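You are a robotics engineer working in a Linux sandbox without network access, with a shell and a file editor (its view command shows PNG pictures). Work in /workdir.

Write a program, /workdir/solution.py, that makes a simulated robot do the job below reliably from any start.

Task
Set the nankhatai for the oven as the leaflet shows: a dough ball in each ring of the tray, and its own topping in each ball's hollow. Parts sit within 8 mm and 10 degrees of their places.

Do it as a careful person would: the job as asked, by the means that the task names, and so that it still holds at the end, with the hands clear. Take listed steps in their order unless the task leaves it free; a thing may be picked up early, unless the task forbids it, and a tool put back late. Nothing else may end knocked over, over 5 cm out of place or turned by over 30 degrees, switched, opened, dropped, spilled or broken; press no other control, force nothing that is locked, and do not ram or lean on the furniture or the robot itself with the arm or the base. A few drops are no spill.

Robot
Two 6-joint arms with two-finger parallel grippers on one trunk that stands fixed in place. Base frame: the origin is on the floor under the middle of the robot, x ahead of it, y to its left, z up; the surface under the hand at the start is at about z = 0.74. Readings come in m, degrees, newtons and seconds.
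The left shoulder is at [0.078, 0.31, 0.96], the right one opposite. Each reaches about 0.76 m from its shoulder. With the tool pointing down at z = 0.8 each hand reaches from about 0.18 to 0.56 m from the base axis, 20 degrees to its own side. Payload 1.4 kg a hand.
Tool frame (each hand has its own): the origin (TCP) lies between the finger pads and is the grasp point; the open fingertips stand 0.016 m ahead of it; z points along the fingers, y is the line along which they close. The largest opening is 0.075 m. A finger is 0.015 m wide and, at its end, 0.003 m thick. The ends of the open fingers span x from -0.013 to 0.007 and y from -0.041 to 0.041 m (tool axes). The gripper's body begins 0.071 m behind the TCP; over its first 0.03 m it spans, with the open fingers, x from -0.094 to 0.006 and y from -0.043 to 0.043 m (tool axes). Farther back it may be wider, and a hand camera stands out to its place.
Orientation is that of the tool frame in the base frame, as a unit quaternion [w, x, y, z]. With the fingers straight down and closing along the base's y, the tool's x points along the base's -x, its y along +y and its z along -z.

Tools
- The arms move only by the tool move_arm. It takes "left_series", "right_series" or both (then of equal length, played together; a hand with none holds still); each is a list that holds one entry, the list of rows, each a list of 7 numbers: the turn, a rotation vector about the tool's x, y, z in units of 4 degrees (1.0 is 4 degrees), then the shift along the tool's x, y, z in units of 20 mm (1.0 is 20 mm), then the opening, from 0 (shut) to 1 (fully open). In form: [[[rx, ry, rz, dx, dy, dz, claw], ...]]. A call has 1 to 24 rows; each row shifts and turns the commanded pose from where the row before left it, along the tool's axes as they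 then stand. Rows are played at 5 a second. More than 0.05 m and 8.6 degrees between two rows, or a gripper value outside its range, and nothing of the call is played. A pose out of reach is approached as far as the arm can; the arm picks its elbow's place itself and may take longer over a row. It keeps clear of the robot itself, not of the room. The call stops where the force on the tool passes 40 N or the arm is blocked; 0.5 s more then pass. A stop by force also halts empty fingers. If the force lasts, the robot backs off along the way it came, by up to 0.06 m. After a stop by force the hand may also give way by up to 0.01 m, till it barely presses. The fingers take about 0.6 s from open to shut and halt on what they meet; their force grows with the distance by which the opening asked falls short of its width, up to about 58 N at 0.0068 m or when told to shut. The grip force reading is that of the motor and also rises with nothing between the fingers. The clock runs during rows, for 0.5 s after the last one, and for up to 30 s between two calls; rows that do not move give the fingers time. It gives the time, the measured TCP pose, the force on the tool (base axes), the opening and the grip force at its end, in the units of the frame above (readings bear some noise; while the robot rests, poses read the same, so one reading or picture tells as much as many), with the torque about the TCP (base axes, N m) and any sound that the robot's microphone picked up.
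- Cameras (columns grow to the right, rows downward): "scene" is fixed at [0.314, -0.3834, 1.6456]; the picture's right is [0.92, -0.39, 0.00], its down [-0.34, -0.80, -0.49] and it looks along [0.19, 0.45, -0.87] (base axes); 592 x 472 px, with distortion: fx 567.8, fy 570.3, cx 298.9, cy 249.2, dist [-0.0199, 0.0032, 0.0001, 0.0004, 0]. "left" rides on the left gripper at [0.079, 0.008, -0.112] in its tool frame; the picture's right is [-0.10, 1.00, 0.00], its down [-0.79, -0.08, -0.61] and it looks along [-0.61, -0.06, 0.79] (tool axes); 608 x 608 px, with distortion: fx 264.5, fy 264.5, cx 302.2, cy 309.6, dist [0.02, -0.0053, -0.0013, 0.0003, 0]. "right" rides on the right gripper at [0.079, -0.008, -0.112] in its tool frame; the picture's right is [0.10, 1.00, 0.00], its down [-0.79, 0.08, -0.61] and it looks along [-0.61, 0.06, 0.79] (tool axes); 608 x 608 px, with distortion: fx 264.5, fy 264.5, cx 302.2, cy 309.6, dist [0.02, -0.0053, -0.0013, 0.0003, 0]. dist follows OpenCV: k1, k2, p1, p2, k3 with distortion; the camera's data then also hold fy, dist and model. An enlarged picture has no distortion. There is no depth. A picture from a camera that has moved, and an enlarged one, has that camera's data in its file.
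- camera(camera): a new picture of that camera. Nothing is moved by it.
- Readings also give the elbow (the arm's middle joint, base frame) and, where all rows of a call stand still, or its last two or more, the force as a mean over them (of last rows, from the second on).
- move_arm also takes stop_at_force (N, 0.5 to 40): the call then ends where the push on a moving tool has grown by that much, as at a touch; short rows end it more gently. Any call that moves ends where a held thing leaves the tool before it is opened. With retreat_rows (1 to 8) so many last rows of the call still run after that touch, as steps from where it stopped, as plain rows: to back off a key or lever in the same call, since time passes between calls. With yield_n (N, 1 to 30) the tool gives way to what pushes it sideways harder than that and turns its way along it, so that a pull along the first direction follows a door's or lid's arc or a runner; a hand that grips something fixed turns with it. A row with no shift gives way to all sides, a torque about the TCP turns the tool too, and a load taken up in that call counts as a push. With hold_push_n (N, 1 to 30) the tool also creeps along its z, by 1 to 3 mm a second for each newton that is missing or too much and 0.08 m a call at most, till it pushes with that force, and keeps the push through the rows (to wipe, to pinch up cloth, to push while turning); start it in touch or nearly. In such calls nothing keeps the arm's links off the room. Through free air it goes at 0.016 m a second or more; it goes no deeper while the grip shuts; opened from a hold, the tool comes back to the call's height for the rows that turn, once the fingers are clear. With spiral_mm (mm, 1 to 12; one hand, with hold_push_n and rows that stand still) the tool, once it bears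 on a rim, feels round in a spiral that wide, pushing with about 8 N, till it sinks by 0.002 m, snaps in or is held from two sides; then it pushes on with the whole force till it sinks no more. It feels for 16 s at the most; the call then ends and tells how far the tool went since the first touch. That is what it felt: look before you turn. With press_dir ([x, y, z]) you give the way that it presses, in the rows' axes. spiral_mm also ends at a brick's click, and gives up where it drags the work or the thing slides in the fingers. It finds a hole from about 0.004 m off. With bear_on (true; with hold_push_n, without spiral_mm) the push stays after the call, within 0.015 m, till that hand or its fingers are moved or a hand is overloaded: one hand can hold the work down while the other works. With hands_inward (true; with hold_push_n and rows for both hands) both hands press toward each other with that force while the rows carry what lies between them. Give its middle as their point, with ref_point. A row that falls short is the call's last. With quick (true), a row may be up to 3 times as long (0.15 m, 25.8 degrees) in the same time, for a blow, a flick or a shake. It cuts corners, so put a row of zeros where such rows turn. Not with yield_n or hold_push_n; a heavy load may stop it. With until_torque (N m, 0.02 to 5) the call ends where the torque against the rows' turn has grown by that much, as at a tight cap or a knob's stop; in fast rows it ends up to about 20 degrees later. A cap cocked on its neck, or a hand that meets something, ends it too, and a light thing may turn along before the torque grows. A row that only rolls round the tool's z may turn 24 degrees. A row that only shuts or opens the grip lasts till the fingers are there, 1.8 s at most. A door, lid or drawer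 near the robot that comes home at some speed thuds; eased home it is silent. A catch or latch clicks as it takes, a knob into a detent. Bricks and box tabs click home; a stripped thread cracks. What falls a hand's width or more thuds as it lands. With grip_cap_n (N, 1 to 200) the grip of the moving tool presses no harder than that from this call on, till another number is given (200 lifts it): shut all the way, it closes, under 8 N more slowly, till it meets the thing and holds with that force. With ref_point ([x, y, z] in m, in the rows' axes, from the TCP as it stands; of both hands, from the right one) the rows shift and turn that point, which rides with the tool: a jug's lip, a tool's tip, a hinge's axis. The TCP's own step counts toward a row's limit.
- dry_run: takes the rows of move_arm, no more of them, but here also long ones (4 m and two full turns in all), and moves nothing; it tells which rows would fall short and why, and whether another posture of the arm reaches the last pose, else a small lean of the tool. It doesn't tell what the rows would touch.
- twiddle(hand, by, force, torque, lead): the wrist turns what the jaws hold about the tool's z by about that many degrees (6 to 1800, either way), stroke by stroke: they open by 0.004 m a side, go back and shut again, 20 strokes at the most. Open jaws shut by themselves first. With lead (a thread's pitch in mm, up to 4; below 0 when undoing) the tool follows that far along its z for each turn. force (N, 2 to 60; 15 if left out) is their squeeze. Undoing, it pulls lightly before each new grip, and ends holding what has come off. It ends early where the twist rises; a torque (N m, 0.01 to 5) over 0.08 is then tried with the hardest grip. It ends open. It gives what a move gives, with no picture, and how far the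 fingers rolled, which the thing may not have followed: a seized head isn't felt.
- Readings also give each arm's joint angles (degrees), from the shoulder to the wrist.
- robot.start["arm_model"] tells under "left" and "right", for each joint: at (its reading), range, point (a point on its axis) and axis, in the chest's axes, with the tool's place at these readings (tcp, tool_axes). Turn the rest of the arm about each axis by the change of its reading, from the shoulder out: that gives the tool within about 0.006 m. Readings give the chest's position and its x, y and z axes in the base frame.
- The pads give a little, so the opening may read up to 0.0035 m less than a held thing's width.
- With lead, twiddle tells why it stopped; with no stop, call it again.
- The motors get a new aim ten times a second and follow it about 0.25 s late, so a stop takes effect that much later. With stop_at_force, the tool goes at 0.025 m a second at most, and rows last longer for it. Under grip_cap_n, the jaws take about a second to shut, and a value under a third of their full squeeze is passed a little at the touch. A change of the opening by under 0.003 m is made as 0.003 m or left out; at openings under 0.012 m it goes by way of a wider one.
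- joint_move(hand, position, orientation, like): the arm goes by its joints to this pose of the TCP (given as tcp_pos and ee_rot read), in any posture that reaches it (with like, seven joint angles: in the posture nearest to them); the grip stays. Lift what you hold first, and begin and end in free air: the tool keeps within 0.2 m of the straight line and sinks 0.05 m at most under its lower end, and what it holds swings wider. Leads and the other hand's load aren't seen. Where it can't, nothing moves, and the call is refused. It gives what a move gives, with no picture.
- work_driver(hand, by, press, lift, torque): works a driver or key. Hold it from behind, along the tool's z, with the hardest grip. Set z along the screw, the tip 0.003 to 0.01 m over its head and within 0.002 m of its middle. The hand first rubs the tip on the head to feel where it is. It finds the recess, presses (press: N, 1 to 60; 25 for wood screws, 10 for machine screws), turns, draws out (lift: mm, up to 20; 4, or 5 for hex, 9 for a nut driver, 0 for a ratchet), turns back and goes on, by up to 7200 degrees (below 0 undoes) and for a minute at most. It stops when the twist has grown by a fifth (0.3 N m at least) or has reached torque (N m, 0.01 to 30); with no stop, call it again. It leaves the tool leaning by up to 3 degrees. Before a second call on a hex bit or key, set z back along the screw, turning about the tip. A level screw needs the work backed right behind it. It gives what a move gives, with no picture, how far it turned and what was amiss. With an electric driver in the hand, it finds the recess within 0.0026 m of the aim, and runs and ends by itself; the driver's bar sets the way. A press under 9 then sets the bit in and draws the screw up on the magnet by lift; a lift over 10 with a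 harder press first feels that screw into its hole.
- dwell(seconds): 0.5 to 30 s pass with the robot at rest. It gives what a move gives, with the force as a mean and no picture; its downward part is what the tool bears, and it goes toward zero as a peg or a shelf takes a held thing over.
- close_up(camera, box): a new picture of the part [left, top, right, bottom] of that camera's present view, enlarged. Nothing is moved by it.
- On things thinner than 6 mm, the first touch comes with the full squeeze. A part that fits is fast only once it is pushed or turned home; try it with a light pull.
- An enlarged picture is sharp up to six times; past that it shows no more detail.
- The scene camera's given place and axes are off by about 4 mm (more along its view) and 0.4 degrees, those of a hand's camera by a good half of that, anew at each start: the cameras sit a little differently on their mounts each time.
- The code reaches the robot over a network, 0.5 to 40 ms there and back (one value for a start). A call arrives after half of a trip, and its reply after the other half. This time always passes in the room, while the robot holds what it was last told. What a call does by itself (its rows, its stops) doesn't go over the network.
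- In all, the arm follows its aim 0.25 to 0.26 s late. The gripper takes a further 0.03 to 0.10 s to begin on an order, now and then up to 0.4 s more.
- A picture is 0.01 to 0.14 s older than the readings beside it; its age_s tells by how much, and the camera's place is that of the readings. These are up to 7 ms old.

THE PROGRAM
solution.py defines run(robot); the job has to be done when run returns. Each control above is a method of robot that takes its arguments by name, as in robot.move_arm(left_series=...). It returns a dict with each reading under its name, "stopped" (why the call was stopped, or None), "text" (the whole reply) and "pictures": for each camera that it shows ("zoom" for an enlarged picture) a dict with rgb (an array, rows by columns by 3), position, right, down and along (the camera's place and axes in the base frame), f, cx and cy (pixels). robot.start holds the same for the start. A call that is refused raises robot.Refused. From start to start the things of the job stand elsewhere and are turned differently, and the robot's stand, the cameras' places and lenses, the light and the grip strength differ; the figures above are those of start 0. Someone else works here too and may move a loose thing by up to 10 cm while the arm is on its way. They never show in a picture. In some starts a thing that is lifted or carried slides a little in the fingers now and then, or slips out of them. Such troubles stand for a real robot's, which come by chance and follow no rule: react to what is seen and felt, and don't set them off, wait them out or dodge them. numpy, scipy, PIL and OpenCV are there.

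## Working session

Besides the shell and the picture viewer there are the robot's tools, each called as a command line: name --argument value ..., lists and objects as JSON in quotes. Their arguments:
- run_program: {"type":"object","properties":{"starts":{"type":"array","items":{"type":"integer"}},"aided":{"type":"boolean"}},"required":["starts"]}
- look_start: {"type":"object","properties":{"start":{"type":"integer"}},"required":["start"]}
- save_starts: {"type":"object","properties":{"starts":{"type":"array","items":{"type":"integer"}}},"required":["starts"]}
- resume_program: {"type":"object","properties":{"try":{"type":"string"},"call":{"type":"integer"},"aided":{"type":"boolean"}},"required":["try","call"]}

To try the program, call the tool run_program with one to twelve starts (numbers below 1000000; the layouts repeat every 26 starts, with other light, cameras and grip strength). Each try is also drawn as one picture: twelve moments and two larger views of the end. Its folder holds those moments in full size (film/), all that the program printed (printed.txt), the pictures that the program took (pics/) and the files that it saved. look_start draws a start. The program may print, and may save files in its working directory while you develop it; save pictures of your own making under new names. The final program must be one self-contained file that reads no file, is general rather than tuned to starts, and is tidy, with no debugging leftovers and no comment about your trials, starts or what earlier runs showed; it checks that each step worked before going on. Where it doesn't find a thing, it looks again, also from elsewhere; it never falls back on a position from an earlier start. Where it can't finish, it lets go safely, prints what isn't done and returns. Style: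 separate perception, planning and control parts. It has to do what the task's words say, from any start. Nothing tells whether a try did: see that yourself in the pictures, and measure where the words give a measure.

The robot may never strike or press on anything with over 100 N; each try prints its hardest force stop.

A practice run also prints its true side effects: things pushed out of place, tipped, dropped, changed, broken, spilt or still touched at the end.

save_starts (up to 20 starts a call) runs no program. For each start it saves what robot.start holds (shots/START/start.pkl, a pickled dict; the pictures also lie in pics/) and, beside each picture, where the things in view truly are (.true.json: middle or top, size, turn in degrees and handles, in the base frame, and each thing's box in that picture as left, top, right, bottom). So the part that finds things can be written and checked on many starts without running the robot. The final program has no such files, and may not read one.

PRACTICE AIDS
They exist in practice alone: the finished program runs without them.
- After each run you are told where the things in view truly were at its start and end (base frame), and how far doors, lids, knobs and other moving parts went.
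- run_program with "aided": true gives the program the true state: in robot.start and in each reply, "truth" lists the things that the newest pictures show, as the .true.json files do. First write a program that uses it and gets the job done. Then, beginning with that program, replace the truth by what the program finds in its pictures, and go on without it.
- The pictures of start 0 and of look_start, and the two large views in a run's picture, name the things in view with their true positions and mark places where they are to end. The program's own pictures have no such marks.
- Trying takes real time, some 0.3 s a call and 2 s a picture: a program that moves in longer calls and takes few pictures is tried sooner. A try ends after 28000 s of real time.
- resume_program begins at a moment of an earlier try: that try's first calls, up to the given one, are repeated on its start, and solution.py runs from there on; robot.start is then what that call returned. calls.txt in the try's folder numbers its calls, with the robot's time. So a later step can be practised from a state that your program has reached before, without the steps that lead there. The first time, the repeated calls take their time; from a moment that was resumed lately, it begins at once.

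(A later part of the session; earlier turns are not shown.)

```bash
cd /workdir && cat src/e_world.py src/f_plan.py
```

```text
# ---- What is known of the table -----------------------------------------------------

class Terrain:
    """How high things stand over each place of the table."""

    def __init__(self, heights):
        self.heights = np.full(TABLE.shape, heights, np.float32)
        self._widened = {}

    def add(self, points):
        """Raises the terrain to a dense cloud of points."""
        np.maximum.at(self.heights, TABLE.cells(points), points[..., 2].astype(np.float32))
        self._widened = {}

    def height(self, points, margin=0.0):
        """The greatest height within `margin` of each point."""
        if margin not in self._widened:
            self._widened[margin] = cv2.dilate(self.heights, disc(margin / TABLE.cell))
        return self._widened[margin][TABLE.cells(points)]

    def clearance(self, poses, points, margin=0.0):
        """How far each pose may sink before one of its points comes within `margin` of something."""
        placed = apply(poses, points)
        return (placed[..., 2] - self.height(placed, margin)).min(-1)

    def is_visible(self, part, eyes):
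        """Whether nothing stands between a part and each of the eyes."""
        rays = part.centre + unit(eyes - part.centre)[..., None, :] * (part.shape.radius + MM * np.arange(5, 80, 3))[:, None]
        return (rays[..., 2] - self.height(rays, 6 * MM) > 3 * MM).all(-1)

    def meet(self, eye, point, above):
        """Where the ray from an eye through a point comes down to this height over the terrain."""
        ray = at_height(eye, point, np.arange(CLUTTER_Z, TABLE_Z, -0.5 * MM)[:, None])
        return ray[np.argmax(ray[:, 2] - self.height(ray) <= above)]


@dataclass(eq=False)
class Part:
    kind: str
    pose: np.ndarray
    score: float = 1.0      # how clearly it showed
    exact: bool = False     # measured from close by; else only its place is known, to some millimetres
    tries: int = 0          # how often it has been the one to move
    failures: int = 0       # how often in a row its move has failed

    @property
    def shape(self):
        return SHAPES[self.kind]

    @property
    def centre(self):
        return self.pose[:3, 3]

    def surface(self):
        if self.exact:
            return apply(self.pose, self.shape.skin)
        return self.centre + BALL.skin * (np.array([self.shape.radius] * 2 + [0.6 * self.shape.height]) + 2 * MM) / BALL.skin.max(0)


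class World:
    """The tray, the boards and the parts, as last seen."""

    def __init__(self):
        self.tray = self.boards = self.clutter = self.ground = None
        self.parts = []
        self.mirages = []       # what looked like a part from afar, but not from close by

    def arrange(self, tray, boards, clutter):
        self.tray, self.boards, self.clutter = tray, boards, clutter
        points, heights = TABLE.points(TABLE_Z), np.where(clutter, CLUTTER_Z, TABLE_Z)
        for pose, size, z in [(*board, BOARD_Z) for board in boards] + [(tray, TRAY_SIZE, RIM_Z), (tray, LINER_SIZE, LINER_Z)]:
            heights[inside_plate(pose, size, points) > 0] = z
        self.ground = Terrain(heights)
        self.parts = [part for part in self.parts if part.exact or not clutter[TABLE.cells(part.centre)]]

    def terrain(self, *without):
        doubtful = [mirage for mirage in self.mirages if mirage.shape is BALL]
        return self._terrain(part for part in self.parts + doubtful if part not in without)

    def support(self, shape):
        """What a part of this shape may rest on."""
        return self.ground if shape is BALL else self._terrain(part for part in self.parts if part.shape is BALL)

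    def _terrain(self, parts):
        terrain = Terrain(self.ground.heights)
        for part in parts:
            terrain.add(part.surface())
        return terrain

    def observe(self, *views):
        """Forgets the parts that are gone from their places and takes in those that are new."""
        for view in views:
            for parts in (self.parts, self.mirages):
                parts[:] = [part for part in parts if not (
                    view.lacks(part.kind, part.pose) and self.terrain(part).is_visible(part, view.eye))]
        seen = [(*candidate, view.eye) for view in views for candidate in spot_parts(view, self.tray)]
        for score, kind, point, eye in sorted(seen, key=lambda each: (SHAPES[each[1]] is not BALL, -each[0])):
            known = self.parts + [mirage for mirage in self.mirages if mirage.kind == kind]
            if not self.clutter[TABLE.cells(point)] and not any(self._explains(part, kind, eye, point) for part in known):
                centre = self.support(SHAPES[kind]).meet(eye, point, SHAPES[kind].height / 2)
                self.parts.append(Part(kind, frame(position=centre), score))

    @staticmethod
    def _explains(part, kind, eye, point):
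        """Whether what looked like a part of this kind along a ray is only this part, or its edge."""
        off = length(np.cross(part.centre - eye, unit(point - eye)))
        if part.shape is BALL and SHAPES[kind] is not BALL:
            return off < BALL.radius + 2 * MM and (kind in same_colour(part.kind) or off > 11 * MM)
        return off < part.shape.radius + 2 * MM and (part.shape is BALL or SHAPES[kind] is not BALL)

    def trim(self, outline, part):
        """A part's outline without what is hidden or merges with the shadow under it; None if little is left."""
        terrain, centre = self._terrain(other for other in self.parts if other.exact and other is not part), outline.plane[:3, 3]
        beside = apply(outline.plane, np.pad(outline.points + 1.5 * MM * outline.normals, ((0, 0), (0, 1))))
        rays = beside[:, None] + unit(outline.eye - beside)[:, None] * MM * np.arange(0, 40, 2)[:, None]
        foot = centre[2] - part.shape.height / 2
        keep = (terrain.height(rays) < np.maximum(rays[..., 2], foot + 3 * MM)).all(1)
        if foot < terrain.height(centre) + 6 * MM:
            keep &= outline.normals @ outline.plane[2, :2] > -0.55
        return replace(outline, points=outline.points[keep], normals=outline.normals[keep]) if keep.sum() > 25 else None

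    def floats(self, part, pose):
        """Whether a part at this pose would hang far above everything known."""
        return self.terrain(part).clearance(pose, part.shape.dots, 5 * MM) > 12 * MM

    def blends_in(self, kind, centre, eye):
        """Whether a part at this place shows from an eye in front of another of its colour."""
        def cone(shape, point):
            return unit(point - eye), shape.radius / length(point - eye)

        way, spread = cone(SHAPES[kind], centre)
        others = (cone(part.shape, part.centre) for part in self.parts if part.kind in same_colour(kind))
        return any(length(way - other_way) < spread + other_spread for other_way, other_spread in others)

    def record(self, part, pose, eye):
        """Takes in a part's measured pose, moved along the ray from an eye until it rests; level if it lies flat."""
        support, ray = self.support(part.shape), unit(pose[:3, 3] - eye)
        level = frame(turn(2, bearing(pose[:3, 0])), pose[:3, 3])
        for choice in [level, pose] if tilt(pose) < 12 * DEG else [pose]:
            gap = support.clearance(choice, part.shape.dots)
            if abs(gap) < (1.5 if choice is level else 2.5) * MM:
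                pose = shifted(choice, gap * ray / max(-ray[2], 0.5) * [1, 1, 0] - gap * UP)
                break
        part.pose, part.exact = pose, True
        self.parts = [other for other in self.parts
                      if other is not part and length(other.centre - part.centre) > 7 * MM] + [part]

    def ball_in(self, ring):
        """The measured ball that lies in a ring of the tray, or None."""
        centre = apply(self.tray, RINGS[ring])
        return next((part for part in self.parts
                     if part.shape is BALL and part.exact and length((part.centre - centre)[:2]) < 12 * MM), None)

    def places(self, kind):
        """The poses in which the parts of a kind are to end, by ring; toppings have none until their balls are there."""
        shape, places = SHAPES[kind], {}
        for ring in 3 * ROWS[kind] + np.arange(3):
            ball = self.ball_in(ring)
            if shape is BALL or (ball and ROWS[ball.kind] == ROWS[kind]):
                floor = apply(self.tray, RINGS[ring]) if shape is BALL else apply(ball.pose, HOLLOW_FLOOR)
                places[ring] = frame(self.tray[:3, :3], floor + shape.height / 2 * UP)
        return places

    def ring_of(self, part):
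        """The ring in which a part sits as it should, well within the limits, or None."""
        most_shift = (0.55 if part.shape is BALL and not self.riders(part) else 0.8) * MOST_SHIFT
        for ring, place in self.places(part.kind).items():
            shifts = length(part.centre - place[:3, 3]), length((part.centre - apply(self.tray, RINGS[ring]))[:2])
            if part.exact and max(shifts) < most_shift and lies_differently(part.shape, part.pose, place) < 0.8 * MOST_TURN:
                return ring
        return None

    def open_places(self, kind):
        taken = {self.ring_of(part) for part in self.parts if part.kind == kind}
        return {ring: place for ring, place in self.places(kind).items() if ring not in taken}

    def carrier(self, part):
        """The ball in a ring of the tray on which a topping lies, or None."""
        return next((ball for ball in map(self.ball_in, range(len(RINGS))) if ball and part in self.riders(ball)), None)

    def riders(self, ball):
        """The toppings that lie on a ball."""
        return [part for part in self.parts if ball.shape is BALL and part.shape is not BALL
                and length((ball.centre - part.centre)[:2]) < 15 * MM and part.centre[2] > ball.centre[2]]

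    def crowding(self, part, point, gap):
        """The loose parts that would be within a gap of this one if it lay at a point, nearest first."""
        gaps = {other: length((other.centre - point)[:2]) - other.shape.radius - part.shape.radius for other in self.parts
                if other is not part and other.centre[2] > point[2] - part.shape.height / 2 - 4 * MM}
        return [other for other in sorted(gaps, key=gaps.get) if gaps[other] < gap and self.ring_of(other) is None]

    def is_open(self, points, *without):
        """For places on the table or a board: whether the ground is level and bare all round them."""
        floor = self.ground.height(points)
        around = points[:, None] + np.vstack([radius * heading(np.arange(20) * np.pi / 10) for radius in (0, 0.018, 0.034)])
        return ((self.terrain(*without).height(around, 12 * MM).max(1) < floor + MM)
                & (self.ground.height(around).min(1) > floor - MM)
                & (inside_plate(self.tray, TRAY_SIZE, points) < 0) & (floor < RIM_Z))

    def free_spots(self, *without):
        """Points in easy reach round which there is room to set a part down."""
        spots = np.column_stack(combinations(np.arange(0.3, 0.55, 0.03), np.arange(-0.33, 0.55, 0.03), [0.0]))
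        spots[:, 2] = self.ground.height(spots)
        return spots[self.is_open(spots, *without)]


# ======================================================================================
# Planning
# ======================================================================================

# A finger's outline in the tool's x and z, from the camera side round its end to the far side.
FINGER_OUTLINE = MM * np.array([
    [7, -60], [7, -40], [7, -25], [7, -12], [7, -4], [7, 2], [7, 6], [7, 10], [6.5, 13], [5.5, 16], [2.7, 16],
    [0, 16], [-2.7, 16], [-5.5, 16], [-8, 13.7], [-10.5, 11.3], [-13, 9], [-15.5, 5.5], [-18, 2], [-22, -5],
    [-24.5, -9.5], [-27, -14], [-30.5, -20], [-34, -26], [-38.5, -34], [-43, -42], [-54, -60]])
HAND_BODY = np.vstack([
    np.column_stack(combinations(np.linspace(-0.094, 0.006, 6), np.linspace(-0.045, 0.045, 5), [-0.071])),
    np.column_stack(combinations([-0.1, 0.012], [-0.05, 0.0, 0.05], [-0.105])),
    np.column_stack(combinations([0.03, 0.06, 0.08, 0.1], [-0.024, 0.0, 0.024], [-0.1])),
    np.column_stack(combinations([0.1], [-0.024, 0.0, 0.024], [-0.125])),
    np.column_stack(combinations([-0.11, 0.02], [-0.065, 0.065], [-0.19]))])
GLIMPSE_CLEARANCE, TRAVEL_CLEARANCE = 16 * MM, 12 * MM


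def finger_points(*openings):
    """Points on both faces of both fingers at these openings (numbers or arrays), in the tool's frame."""
    x, z = FINGER_OUTLINE.T
    thickness = np.interp(z, MM * np.array([-70, 0, 16]), MM * np.array([8, 5.5, 3]))
    faces = [side * (np.asarray(opening)[..., None] / 2 + face * thickness)
             for opening in openings for side in (-1, 1) for face in (0, 1)]
    return np.concatenate([np.stack(np.broadcast_arrays(x, y, z), -1) for y in faces], -2)


def hand_points(opening, load=NO_LOAD):
    return np.vstack([finger_points(opening), HAND_BODY, load])


def in_workspace(poses):
    """Whether the hand stays clear of the trunk, of the leaflet behind the tray and of what lies beside the table."""
    x, y, z = np.moveaxis(apply(poses, HAND_BODY), -1, 0)
    return ((x < MOST_X - 5 * MM + 0.25 * (z - TABLE_Z)) & (x > LEAST_X) & (y > -0.46)).all(-1)


def travel_effort(model, joints, poses):
    return abs(model.joints_for(poses) - joints).max(-1)


def viewpoints(model, target, distances, terrain, rng, load=NO_LOAD, count=5000):
    """Poses that the arm can safely take with a target in plain view of its camera."""
    azimuth = bearing(target - model.foot)
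    rotations = hand_rotation(azimuth + DEG * np.clip(rng.normal(0, 50, count), -105, 105),
                              DEG * rng.uniform(-28, 44, count), DEG * rng.uniform(-15, 15, count))
    rays = turn(1, -DEG * rng.uniform(2, 36, count)) @ turn(0, DEG * rng.normal(0, 15, count)) @ UP
    seen = model.mount[:3, 3] + rays * rng.uniform(*distances, (count, 1))
    poses = frame(rotations, target - (rotations @ seen[..., None])[..., 0])
    poses = poses[(model.reach_margin(poses) > 4 * DEG) & in_workspace(poses)]
    return poses[terrain.clearance(poses, hand_points(OPEN, load), 15 * MM) > GLIMPSE_CLEARANCE]


def share_in_sight(model, poses, centre, radius, opening=OPEN, load=NO_LOAD):
    """The share of a level circle that the camera sees from each pose."""
    spokes = heading(np.linspace(0, 2 * np.pi, 16, endpoint=False))
    circle = centre + radius * np.vstack([spokes, spokes[::2] / 2])
    return in_sight(model.mount, apply(inverse(poses), circle), opening, load).mean(-1)


def plan_overview(model, joints, centre, radius, terrain, rng, opening=OPEN, load=NO_LOAD):
    """A pose from which the camera looks down on a patch of the table, or None."""
    poses = viewpoints(model, centre, (max(0.15, 1.4 * radius), 0.45), terrain, rng, load)
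    if not len(poses):
        return None
    way = apply(poses, model.mount[:3, 3]) - centre
    merit = (6 * share_in_sight(model, poses, centre, radius, opening, load) + 2 * unit(way)[:, 2] - 2 * length(way)
             - 0.15 * travel_effort(model, joints, poses))
    return poses[merit.argmax()]


def plan_close_look(model, joints, part, earlier, world, rng):
    """A pose for a close look at a part, from another side than the earlier directions, or None."""
    target = part.centre
    poses = viewpoints(model, target, (0.12, 0.27), world.terrain(), rng)
    eyes = apply(poses, model.mount[:3, 3])
    good = (share_in_sight(model, poses, target, 0.028) == 1) & world.terrain(part).is_visible(part, eyes)
    if not good.any():
        return None
    poses, way = poses[good], eyes[good] - target
    if earlier:
        novelty = np.minimum(np.arccos(np.clip(unit(way) @ np.array(earlier).T, -1, 1)).min(1), 60 * DEG)
    else:
        novelty = np.minimum(np.arcsin(unit(way)[:, 2]), 70 * DEG)
    return poses[(novelty - 2.5 * length(way) - 0.2 * travel_effort(model, joints, poses)).argmax()]


def plan_calibration_view(model, joints, tray, terrain, rng, count=6000):
    """A working posture unlike those sighted so far from which the camera sees most of the rings, or None."""
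    tips = np.column_stack([rng.uniform(0.27, 0.64, count), -model.sign * rng.uniform(-0.15, 0.55, count),
                            rng.uniform(0.81, 0.88, count) + (0.04 if len(model.sightings) < 2 else 0)])
    rotations = hand_rotation(bearing(tips - model.foot) + DEG * np.clip(rng.normal(0, 50, count), -100, 100),
                              DEG * rng.uniform(-25, 42, count), DEG * rng.uniform(-12, 12, count))
    poses = frame(rotations, tips - rotations @ FINGERTIP)
    poses = poses[(model.reach_margin(poses) > DEG * (20 if len(model.sightings) < 3 else 6)) & in_workspace(poses)]
    poses = poses[terrain.clearance(poses, hand_points(OPEN), 15 * MM) > GLIMPSE_CLEARANCE]
    rings = apply(tray, RINGS)
    way = apply(poses, model.mount[:3, 3])[:, None] - rings
    sharp = way[..., 2] / length(way) ** 2 > 1.25
    seen = (in_sight(model.mount, apply(inverse(poses), rings)) & sharp).sum(1)
    poses = poses[seen >= min(seen.max(initial=0), 8 if len(model.sightings) < 2 else 5)]
    if not len(poses):
        return None
    done = np.array([sighting[0] for sighting in model.sightings] or [joints])
    novelty = length((model.joints_for(poses)[:, None] - done) * [2, 1, 1, 1, 1, 0.5]).min(1)
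    return poses[(np.minimum(novelty, 1.5) - 0.15 * travel_effort(model, joints, poses)).argmax()]


def eased(steps):
    """Shares of a way, from the first step to the last, that start and end gently."""
    share = np.arange(1, steps + 1) / steps
    return 0.3 * share + 0.7 * share * share * (3 - 2 * share)


def plan_travel(model, start, goal, terrain, points, detour):
    """Joints along a way between two poses that keeps `points` of the tool's frame off the terrain and the trunk."""
    first, last = model.joints_for(start), model.joints_for(goal)
    extent = difference(start, goal)
    steps = int(np.ceil(max(2, length(extent[:3]) / 0.026, length(extent[3:]) / (5 * DEG), abs(last - first).max() / (5.5 * DEG))))
    poses = model.tool_pose(first + (last - first) * eased(steps)[:, None], 0.0)
    nearest = apply(poses, HAND_BODY)[..., 0].min(1)
    needs = np.zeros((steps, 3))
    needs[:, 0] = min(LEAST_X, nearest[0], nearest[-1]) - nearest + 0.03 * detour
    needs[:, 2] = TRAVEL_CLEARANCE - terrain.clearance(poses, points, 15 * MM) + 0.03 * detour
    apart = abs(np.arange(steps)[:, None] - np.arange(steps))
    offsets = np.maximum((needs - 5 * MM * np.maximum(apart - 1, 0)[..., None]).max(1), 0)
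    return model.joints_for(np.concatenate([shifted(poses, offsets), goal[None]]))


def plan_glide(model, start, goal, play, stride=6 * MM):
    """Joints along the straight way between two poses."""
    extent = difference(start, goal)
    steps = int(np.ceil(max(1, length(extent[:3]) / stride, length(extent[3:]) / (2 * DEG))))
    return model.joints_for(np.array([nudged(start, share * extent) for share in eased(steps)]), play)
```

```bash
cd /workdir && cat src/f_plan2.py src/g_control.py
```

```text
# ---- Taking a part and setting it down ----------------------------------------------
# Choices are compared by their risk: a sum of penalties for everything that leaves little room for error.

TIP_CLEARANCE, DROP = 1.2 * MM, 0.8 * MM        # how far fingers and a part that is let go stay over what is below
RELEASE_GAP = 3.5 * MM      # by how much each finger opens to let go
PITCHES = (-46 * DEG, 51 * DEG)
# Between which points of the tool's frame a part's middle may lie: as a rule, and where room is short.
PAD_MIDDLE, PAD_WHOLE = MM * np.array([[[-4, 0, 9], [3, 0, 12]], [[-8, 0, 8], [6.5, 0, 14]]])
MOST_TWIST = 60 * DEG
STEP_RISK = 0.25            # of every further move
MOST_RISK = 2.0             # of a grasp


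@dataclass
class Grasps:
    """Ways to pinch one part; indexing gives some of them, or one."""

    holds: np.ndarray       # the tool's pose in the part's frame
    widths: np.ndarray
    openings: np.ndarray    # with which the fingers come down
    risks: np.ndarray

    def __getitem__(self, index):
        return Grasps(self.holds[index], self.widths[index], self.openings[index], self.risks[index])

    def __len__(self):
        return len(self.risks)


@dataclass
class Move:
    """One arm takes a part with a grasp and lets it go over a setting, the pose in which it meets its support."""

    side: str
    grasp: Grasps
    setting: np.ndarray
    release: np.ndarray     # the tool's pose
    risk: float
    ring: int = None        # if the setting is the part's final place


def pad_depth(points):
    """How far points of the tool's frame lie inside the outline of the fingers."""
    hull = cv2.convexHull((FINGER_OUTLINE / MM).astype(np.float32))[:, 0] * MM
    inward = unit(np.roll(hull, -1, 0) - hull)[:, ::-1] * [-1, 1]
    return (points[..., [0, 2]] @ inward.T - (hull * inward).sum(1)).min(-1)


def closing_room(tools, widths, gaps, terrain):
    """How far the fingers may sink and still close freely; a ledge that they could catch on counts as higher."""
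    sweep = [apply(tools, finger_points(widths + share * gaps)) for share in (2, 1, 0)]
    floors = np.array([terrain.height(points, MM) for points in sweep])
    floors += np.clip(floors - floors[0], 0, TIP_CLEARANCE)
    return (np.array(sweep)[..., 2] - floors).min((0, 2))


def reach_risk(model, poses):
    """Infinite out of reach; high where the stretched arm lands less surely, or the camera gets a flat view."""
    margin, elbow = model.reach_margin(poses), model.backward(poses)[..., 2]
    risk = (0.4 * np.exp((LEAST_ELBOW - elbow) / (12 * DEG)) + 0.1 * np.exp(-abs(margin) / (3 * DEG))
            + np.where(poses[..., 2, 0] < 0, 0.2, 0.1) * poses[..., 2, 0] ** 2)
    return np.where(margin > 0, risk, np.inf)


def room_risk(poses, fingers, terrain):
    """Infinite where the hand would touch something, and high where it comes close."""
    body, crowding = terrain.clearance(poses, HAND_BODY, 12 * MM), -terrain.clearance(poses, fingers, 4 * MM)
    risk = 0.2 * np.exp(-np.maximum(body, 0) / (4 * MM)) + 0.15 * np.clip(crowding / (5 * MM), 0, 1)
    return np.where((body > 2 * MM) & in_workspace(poses), risk, np.inf)


def propose_grasps(shape, pose, others, rng, count=8000, grip_axes=None, pad=PAD_MIDDLE):
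    """Ways to pinch a part that lies at a pose on the terrain `others`, whichever arm may reach them."""
    axes, slacks, axis_risks = map(np.array, zip(*(grip_axes or shape.grip_axes)))
    choice, off = rng.integers(len(axes), size=count), rng.normal(0, 0.5, (count, 3)) * rng.random((count, 1)) ** 2
    lines = (pose[:3, :3] @ spin(off * slacks[choice, None]) @ axes[choice, :, None])[..., 0]
    choice, off, lines = (each[abs(lines[:, 2]) < 0.75] for each in (choice, off, lines * rng.choice([-1, 1], (count, 1))))
    count = len(choice)
    rotations = hand_rotation(bearing(lines) - np.pi / 2, rng.uniform(*PITCHES, count), np.arcsin(lines[:, 2]))

    reach = np.stack([-axes, axes], 1) @ shape.corners.T
    touch = np.exp((reach - reach.max(-1, keepdims=True)) / (0.2 * MM))
    contacts = touch @ shape.corners / touch.sum(-1, keepdims=True)
    skews = length(np.cross(unit(contacts[:, 1] - contacts[:, 0]), axes))[choice]
    contacts, widths = apply(pose, contacts)[choice], reach.max(-1).sum(1)[choice]
    gaps = rng.choice([3, 4.5, 6, 6, 9], count) * MM
    pads = rng.uniform(*pad, (count, 3))
    tools = frame(rotations, contacts.mean(1) - (rotations @ pads[..., None])[..., 0])

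    whole, fingers = Terrain(others.heights), finger_points(widths + 2 * gaps)
    whole.add(apply(pose, shape.skin))
    room = np.minimum(whole.clearance(tools, fingers, 1.5 * MM), closing_room(tools, widths, gaps, others))
    tools = shifted(tools, np.maximum(TIP_CLEARANCE - room, 0)[:, None] * UP)
    depth = pad_depth(apply(inverse(tools), contacts)).min(1)
    risks = (axis_risks[choice] + 2 * skews ** 2 + 0.3 * length(off) ** 2 + 0.5 * lines[:, 2] ** 2
             + 0.4 * np.exp(-gaps / (3 * MM)) + 0.5 * np.exp(-np.maximum(depth, -5 * MM) / (1.5 * MM))
             + room_risk(tools, fingers, others))
    return Grasps(inverse(pose) @ tools, widths, widths + 2 * gaps, risks)[risks < MOST_RISK]


def within_reach(model, grasps, pose, most=900):
    """Those grasps that an arm reaches when the part lies at this pose."""
    risks = grasps.risks + reach_risk(model, pose @ grasps.holds)
    return replace(grasps, risks=risks)[np.nonzero(risks < MOST_RISK)[0][:most]]


def rate_releases(model, shape, terrain, grasps, settings, extra, most=4000):
    """For pairs of grasp and setting: the tool's poses for letting go, and the risks of taking and letting go."""
    tools = settings @ grasps.holds
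    risks = grasps.risks + extra + reach_risk(model, tools) + 0.3 * tools[:, 2, 1] ** 2
    risks[tools[:, 2, 2] > -np.cos(55 * DEG)] = np.inf
    order = np.argsort(risks)
    risks[order[most:]] = np.inf
    best = order[:most][np.isfinite(risks[order[:most]])]
    fingers = finger_points(grasps.widths[best], grasps.widths[best] + 2 * RELEASE_GAP)
    lift = np.maximum(TIP_CLEARANCE - terrain.clearance(tools[best], fingers, MM),
                      DROP - terrain.clearance(settings[best], shape.dots))
    tools[best] = shifted(tools[best], lift[:, None] * UP)
    risks[best] += np.where(lift < 7.5 * MM, 0.2 * (lift / (4 * MM)) ** 2, np.inf) + room_risk(tools[best], fingers, terrain)
    return tools, risks


def best_move(model, shape, terrain, grasps, settings, extra):
    """The least risky of some pairs of grasp and setting, or None."""
    tools, risks = rate_releases(model, shape, terrain, grasps, settings, extra)
    if not np.isfinite(risks).any():
        return None
    best = risks.argmin()
    return Move(model.side, grasps[best], settings[best], tools[best], risks[best])


def least_risky(moves):
    return min((move for move in moves if move), key=lambda move: move.risk, default=None)


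def variants(setting, spins, leans, rng):
    """A setting under several turns about the vertical and with slight leans, and what those leans add to the risk."""
    lean = rng.normal(0, 4 * DEG, (leans, len(spins), 3)) * [1, 1, 0] * (np.arange(leans) > 0)[:, None, None]
    rotations = (spin(lean) @ turn(2, spins) @ setting[:3, :3]).reshape(-1, 3, 3)
    return frame(rotations, setting[:3, 3]), 0.1 * (length(lean).ravel() / (5 * DEG)) ** 2


def place_variants(shape, place, rng):
    return variants(place, *((np.arange(24) * np.pi / 12, 2) if shape.is_round else (np.zeros(1), 12)), rng)


def pairs(grasps, settings, extra):
    """Every grasp with every setting."""
    first, second = combinations(np.arange(len(grasps)), np.arange(len(settings)))
    return grasps[first], settings[second], extra[second]


def plan_placing(model, shape, grasps, places, terrain, rng):
    """The best move straight to one of the final places, or None."""
    moves = []
    for ring, place in places.items():
        move = best_move(model, shape, terrain, *pairs(grasps, *place_variants(shape, place, rng)))
        if move:
            move.ring = ring
            moves.append(move)
    return least_risky(moves)


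def onward_risks(models, shape, settings, places, terrain, rng):
    """For upright settings on open ground: the least risk with which some arm takes the part on to a final place."""
    risks = np.full(len(settings), 3.0)
    flat = Terrain(TABLE_Z)
    upright = frame(position=[0.4, 0.0, TABLE_Z + shape.height / 2])
    grasps = propose_grasps(shape, upright, flat, rng, 2000)
    for model in models:
        best = np.full(len(grasps), np.inf)
        for place in places.values():
            finals = (place[None], np.zeros(1)) if shape.is_round else place_variants(shape, place, rng)
            rated = rate_releases(model, shape, terrain, *pairs(grasps, *finals))[1]
            best = np.minimum(best, rated.reshape(len(grasps), -1).min(1))
        chosen = np.argsort(best + 0.2 * rng.random(len(best)))[:120]
        risks = np.minimum(risks, (best[chosen] + reach_risk(model, settings[:, None] @ grasps.holds[chosen])).min(1))
    return risks


def plan_relay(model, shape, grasps, settings, onward, terrain, rng):
    """The best move to one of some upright settings, each with the risk of going on from there; or None."""
    chosen = grasps[np.argsort(grasps.risks + 0.3 * rng.random(len(grasps)))[:250]]
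    return best_move(model, shape, terrain, *pairs(chosen, settings, onward + STEP_RISK))


@cache
def resting_tilts(shape):
    """Directions in a part's frame, and the tilt at which it is likely to rest when let go with each pointing up."""
    count = 2500
    ups = turn(2, 2.39996 * np.arange(count)) @ turn(1, np.arccos(np.linspace(1, -1, count))) @ UP
    nearest = cKDTree(ups).query(ups, 19)[1]
    heights = -(ups @ (shape.corners - shape.centre_of_mass).T).min(1)
    lower = nearest[np.arange(count), heights[nearest[:, :7]].argmin(1)]
    for _ in range(6):
        lower = lower[lower]
    return ups, np.arccos(ups[lower, 2])[nearest].mean(1)


def plan_righting(model, shape, grasps, spots, terrain, rng, count=30000):
    """The move to a free spot after which a part lies as nearly upright as one grasp allows, or None."""
    if not len(grasps) or not len(spots):
        return None
    held, spots = grasps[rng.integers(len(grasps), size=count)], spots[rng.integers(len(spots), size=count)]
    yaws = rng.uniform(-np.pi, np.pi, count)
    rotations = hand_rotation(yaws, rng.uniform(*PITCHES, count), rng.normal(0, 10 * DEG, count)) @ inverse(held.holds)[:, :3, :3]
    settings = frame(rotations, spots - (rotations[:, 2] @ shape.corners.T).min(1)[:, None] * UP)
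    ups, tilts = resting_tilts(shape)
    left = 0.8 * tilts[cKDTree(ups).query(rotations[:, 2])[1]] + 0.2 * tilt(settings)
    # A part that is not upright yet should lie where the hand can take it again at either end of its swing.
    swings = hand_rotation(yaws[:, None], np.array(PITCHES) * 0.9)
    stuck = (model.reach_margin(frame(swings, spots[:, None] - swings @ FINGERTIP)) < 0).any(1) & (left > 25 * DEG)
    return best_move(model, shape, terrain, held, settings, left / (30 * DEG) + 0.4 * stuck + 2 * STEP_RISK + 1)


def plan_move(models, world, part, places, rng):
    """The next move for a part: to one of its places, or else to a spot from which it gets there better. Or None."""
    shape, terrain, spots = part.shape, world.terrain(part), world.free_spots(part)
    proposed = propose_grasps(shape, part.pose, terrain, rng)
    options = [(model, within_reach(model, proposed, part.pose)) for model in models]
    options = [(model, grasps) for model, grasps in options if len(grasps)]
    move = least_risky(plan_placing(model, shape, grasps, places, terrain, rng) for model, grasps in options)
    if not len(spots) or (move and move.risk < 2.5 * STEP_RISK):
        return move
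    near = spots[np.argsort(length(spots - part.centre) + 0.3 * rng.random(len(spots)))[:14]]
    settings = frame(turn(2, np.arange(24)[:, None] * np.pi / 12), near + shape.height / 2 * UP).reshape(-1, 4, 4)
    onward = onward_risks(models, shape, settings, places, terrain, rng) if places else np.zeros(len(settings))
    move = least_risky([move] + [plan_relay(model, shape, grasps, settings, onward, terrain, rng) for model, grasps in options])
    if move and tilt(part.pose) < 15 * DEG:
        return move
    return least_risky([move] + [plan_righting(model, shape, grasps, spots, terrain, rng) for model, grasps in options])


def plan_freeing(models, world, part, rng):
    """A short move that takes a hemmed-in part to open ground as it lies, pinched along any level line. Or None."""
    shape, terrain, spots = part.shape, world.terrain(part), world.free_spots(part)
    if not len(spots) or world.is_open(part.centre[None], part)[0]:
        return None
    lines = heading(np.linspace(0, np.pi, 36, endpoint=False)) @ part.pose[:3, :3]
    axes = [(line, 0.0, max(risk * (axis @ line) ** 8 for axis, _, risk in shape.grip_axes)) for line in lines]
    proposed = propose_grasps(shape, part.pose, terrain, rng, 20000, axes, PAD_WHOLE)
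    near = spots[np.argsort(length(spots - part.centre))[:6]] - (shape.corners @ part.pose[2, :3]).min() * UP
    settings = frame(turn(2, DEG * np.array([[-25], [0], [25]])) @ part.pose[:3, :3], near).reshape(-1, 4, 4)
    extra = 2 * length(settings[:, :3, 3] - part.centre)
    return least_risky(best_move(model, shape, terrain, *pairs(within_reach(model, proposed, part.pose), settings, extra))
                       for model in models)


def plan_twist(models, world, ball, nut, angle, rng):
    """The move that turns a ball where it lies, with a nut on it, by as much of an angle as an arm can. Or None."""
    terrain, shares = world.terrain(ball, nut), np.array([1, 0.75, 0.5, 0.3])
    proposed = propose_grasps(BALL, ball.pose, terrain, rng)
    settings = frame(turn(2, np.clip(angle, -MOST_TWIST, MOST_TWIST) * shares) @ ball.pose[:3, :3], ball.centre)
    return least_risky(best_move(model, BALL, terrain, *pairs(within_reach(model, proposed, ball.pose), settings, 1 - shares))
                       for model in models)


def wanted_twist(tray, ball, nut):
    """The turn of its ball that sets a nut right, or else lays it across the row, where the hand takes it best."""
    off = bearing(tray[:3, 0]) - bearing(nut.pose[:3, 0])
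    if ROWS[ball.kind] == ROWS[nut.kind] and tilt(nut.pose) < 6 * DEG and length((nut.centre - ball.centre)[:2]) < 5 * MM:
        return wrap(off)
    across = wrap(off + np.pi / 2, np.pi)
    return across if abs(across) > 20 * DEG else 0.0


def adapt_move(model, world, part, move, rng):
    """A move adapted to the latest grasp and table; to a free spot if its aim no longer works. Or None."""
    shape, terrain, held = part.shape, world.terrain(), move.grasp[None]
    if move.ring is None:
        aim, spins = move.setting, DEG * np.arange(-6, 7, 3)
    else:
        aim, spins = world.open_places(part.kind).get(move.ring), np.zeros(1)
        if aim is not None and shape.is_round:
            aim, spins = frame(turn(2, bearing(move.setting[:3, 0])), aim[:3, 3]), DEG * np.arange(-180, 180, 5)
    if aim is not None:
        settings, extra = variants(aim, spins, 30, rng)
        adapted = best_move(model, shape, terrain, *pairs(held, settings, extra + 0.2 * np.tile(abs(spins), 30)))
        if adapted:
            return replace(adapted, ring=move.ring)
    return plan_righting(model, shape, held, world.free_spots(), terrain, rng)


def hover_over(pose, terrain, points):
    """The pose raised so far that the hand can travel from or to it."""
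    return shifted(pose, max(TRAVEL_CLEARANCE - terrain.clearance(pose, points, 15 * MM), 8 * MM) * UP)


# ======================================================================================
# Control
# ======================================================================================

ROW_TURN, ROW_SHIFT, MOST_ROWS = 4 * DEG, 20 * MM, 24
JOINT_FRICTION = DEG * np.array([0.2, 0.7, 0.35, 0.25, 0.28, 0.22])     # by how much a sliding joint trails its aim
LAST_STRETCH = DEG * np.array([0, 1.5, -1.6, 0.95, 0, 0])       # a short way down on which no lifting joint sticks
MOST_DROOP = 2.5 * DEG
SLIP = "left the tool"      # in the reason for a stop when a held thing seems to slip; on soft things it may be untrue
SHORT = "out of reach"      # in a reply when the arm has only come near a row's pose


class Arm:
    """Moves one arm so that its fingers really get where they are sent, and works its camera."""

    def __init__(self, robot, side):
        self.robot, self.side = robot, side
        self.model = ArmModel(side)
        self.play = np.zeros(6)             # which side of its gear play each joint lies on
        self.way = np.zeros(6)              # which way each joint was last driven
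        self.droop = np.zeros(6)            # reading less aim, apart from friction
        self.adrift = False                 # whether the robot's commanded pose may differ from the aim
        self.claw = 1.0
        self.load = NO_LOAD
        self.cast = None
        self.joints = None
        self._lens = Picture(robot.start["pictures"][side])
        self._read(robot.start)
        self.aim = self.joints

    @property
    def pose(self):
        return self.model.tool_pose(self.joints, self.play)

    @property
    def camera_pose(self):
        return self.model.camera_pose(self.joints, self.play)

    def picture(self):
        return Picture(self.robot.camera(camera=self.side)["pictures"][self.side], self.camera_pose, self.cast)

    def view(self):
        return TableView(self.picture(), self.model.mount, self.opening, self.load)

    def outline(self, kind, centre):
        """The outline of a part that shows near this place in an enlarged picture, or None."""
        self._lens.pose = self.camera_pose
        pixels = self._lens.project(centre + (SHAPES[kind].radius + 10 * MM) * np.vstack([np.eye(3), -np.eye(3)]))
        middle, size = self._lens.project(centre), self._lens.rgb.shape[0]
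        half = np.clip(abs(pixels - middle).max(), size / 12, size / 2)
        middle = np.clip(middle, half, size - half)
        reply = self.robot.close_up(camera=self.side, box=[int(edge) for edge in np.r_[middle - half, middle + half]])
        return trace_outline(Picture(reply["pictures"]["zoom"], self.camera_pose, self.cast), kind, centre)

    def set_opening(self, opening):
        """Sets the fingers in one stroke. They go by whole millimetres and make up for any rest with a hard squeeze,
        so they are asked for what they will read when they bear lightly on something."""
        for _ in range(3):
            steps = round((opening - self.opening) / MM)
            self.claw = float(np.clip((self.opening + (steps + 0.25) * MM) / OPEN, 0, 1))
            self._send([self.aim])
            if abs(self.opening - opening) < 3 * MM:
                break

    def travel(self, goal, terrain, opening=None):
        """Goes to a pose over everything on the table, and changes the opening on the way. Whether it got there."""
        points = hand_points(self.opening, self.load)
        if opening is not None:
            self.claw = float(min(opening / OPEN, 1))
            points = np.vstack([points, finger_points(opening)])
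        arrived = self._follow(lambda detour: plan_travel(self.model, self.pose, goal, terrain, points, detour))
        if arrived and self.adrift:
            self._anchor()
        return arrived

    def rise(self, terrain):
        """Goes straight up until the hand is free to travel."""
        goal = hover_over(self.pose, terrain, hand_points(self.opening, self.load))
        return self._follow(lambda _: plan_glide(self.model, self.pose, goal, self.play), still=0)

    def settle(self, goal, sideways, above, below):
        """Brings the fingertips down to a pose, again and again until they are within slowly widening bounds."""
        target, droop, high = apply(goal, FINGERTIP), self.droop, np.inf
        for slack in np.linspace(1, 2, 8):
            joints = self.model.joints_for(goal, self.play)
            if abs(joints[0] - self.joints[0]) < 0.3 * DEG:     # the wrist makes small steps sideways better
                joints[0] = self.joints[0]
            tips = apply(self.model.tool_pose(joints + 1e-4 * np.eye(6) * [0, 1, 1, 1, 1, 0], self.play), FINGERTIP)
            slopes = (tips - tips[0]).T / 1e-4
            steer = np.linalg.pinv(slopes, 0.01)
            joints = joints + steer @ (target - tips[0])
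            stretch = LAST_STRETCH - steer @ (slopes @ LAST_STRETCH + 6 * MM * UP)
            path = plan_glide(self.model, self.pose, self.model.tool_pose(joints - stretch, self.play), self.play)
            stop = self._drive([*path[:-1], joints - stretch, joints - stretch, joints - stretch / 2, joints])
            if stop and (len(self.load) or SLIP not in stop):
                break
            miss = apply(self.pose, FINGERTIP) - target
            if length(miss[:2]) < slack * sideways and -below < miss[2] / slack < above:
                return True
            if miss[2] > 3 * MM and miss[2] > 0.8 * high > 2 * MM:      # the fingers have come down on something
                break
            high = miss[2]
        self.droop = droop
        return False

    def _follow(self, plan, still=2):
        """Drives along a planned way in free air; plans again after a slip, and once with a detour after another stop."""
        detour = False
        for _ in range(12):
            stop = self._drive(plan(detour), still)
            if not stop:
                return True
            if SLIP not in stop:
                if detour:
                    break
                detour = True
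        return False

    def _drive(self, path, still=2):
        """Drives the joint readings along a path, aiming ahead of each by its friction. Gives the reason for a stop."""
        before, aim, aims = self.joints, self.aim, []
        driven = np.zeros(6, bool)
        for joints in path:
            moving = abs(joints - before) > 0.06 * DEG
            self.way = np.where(moving, np.sign(joints - before), self.way)
            lead = JOINT_FRICTION * self.way - self.droop
            aim = np.where(moving, np.clip(joints + lead, *JOINT_LIMITS), aim)
            before, driven = np.where(moving, aim - lead, before), driven | moving
            aims.append(aim)
        stop = self._send(aims + [aim] * still)
        if still and not stop:
            lag = driven * (self.joints - before)
            self.adrift |= abs(lag).max() > 3 * DEG
            self.droop = np.clip(self.droop + 0.35 * lag, -MOST_DROOP, MOST_DROOP)
        return stop

    def _send(self, aims):
        """Plays the rows that take the commanded pose through those of these joint aims. Gives the reason for a stop."""
        rows, pose = [], self.model.forward(self.aim)
        for goal in self.model.forward(np.array(aims)):
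            extent = difference(pose, goal)
            parts = int(max(length(extent[:3]) / 0.045, length(extent[3:]) / (8 * DEG))) + 1
            for _ in range(parts):
                shift, twist = (extent / parts).reshape(2, 3) @ pose[:3, :3]
                rows.append([*map(float, twist / ROW_TURN), *map(float, shift / ROW_SHIFT), self.claw])
                pose = nudged(pose, extent / parts)
        for first in range(0, len(rows), MOST_ROWS):
            reply = self.robot.move_arm(**{self.side + "_series": [rows[first:first + MOST_ROWS]]})
            self._read(reply)
            if reply["stopped"] or SHORT in reply["text"]:
                self.aim, self.adrift = self.joints - (0 if reply["stopped"] else self.droop), True
                return reply["stopped"] or SHORT
        self.aim = aims[-1]
        return None

    def _anchor(self):
        """Rows only add to the commanded pose, which a stop changes. This sets it to the aim outright."""
        pose = self.model.forward(self.aim)
        *xyz, w = Rotation.from_matrix(pose[:3, :3]).as_quat().tolist()
        with suppress(self.robot.Refused):
            reply = self.robot.joint_move(hand=self.side, position=pose[:3, 3].tolist(), orientation=[w, *xyz],
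                                          like=np.insert(self.aim / DEG, 2, 0).tolist())
            self._read(reply)
            self.adrift = bool(reply["stopped"])

    def _read(self, reply):
        """Takes in a reply; the tool's pose refines the coarsely rounded joint angles."""
        joints = DEG * np.array(reply[self.side + "_joint angles"], float)[[0, 1, 3, 4, 5, 6]]
        w, *xyz = reply[self.side + "_ee_rot"]
        read = frame(Rotation.from_quat([*xyz, w]).as_matrix(), reply[self.side + "_tcp_pos"])
        pose, weights = self.model.forward(joints), np.array([5, 5, 5, 0.8, 0.8, 0.8])
        slopes = (difference(pose, self.model.forward(joints + 1e-4 * np.eye(6))) * weights).T / 1e-4
        joints = joints + np.linalg.solve(slopes.T @ slopes + np.eye(6), slopes.T @ (difference(pose, read) * weights))
        if self.joints is not None:
            self.play = np.clip(self.play + (joints - self.joints) / GEAR_PLAY, -1, 1)
        self.joints, self.opening, self.grip_force = joints, reply[self.side + "_grip_width"], reply[self.side + "_grip_force"]
```

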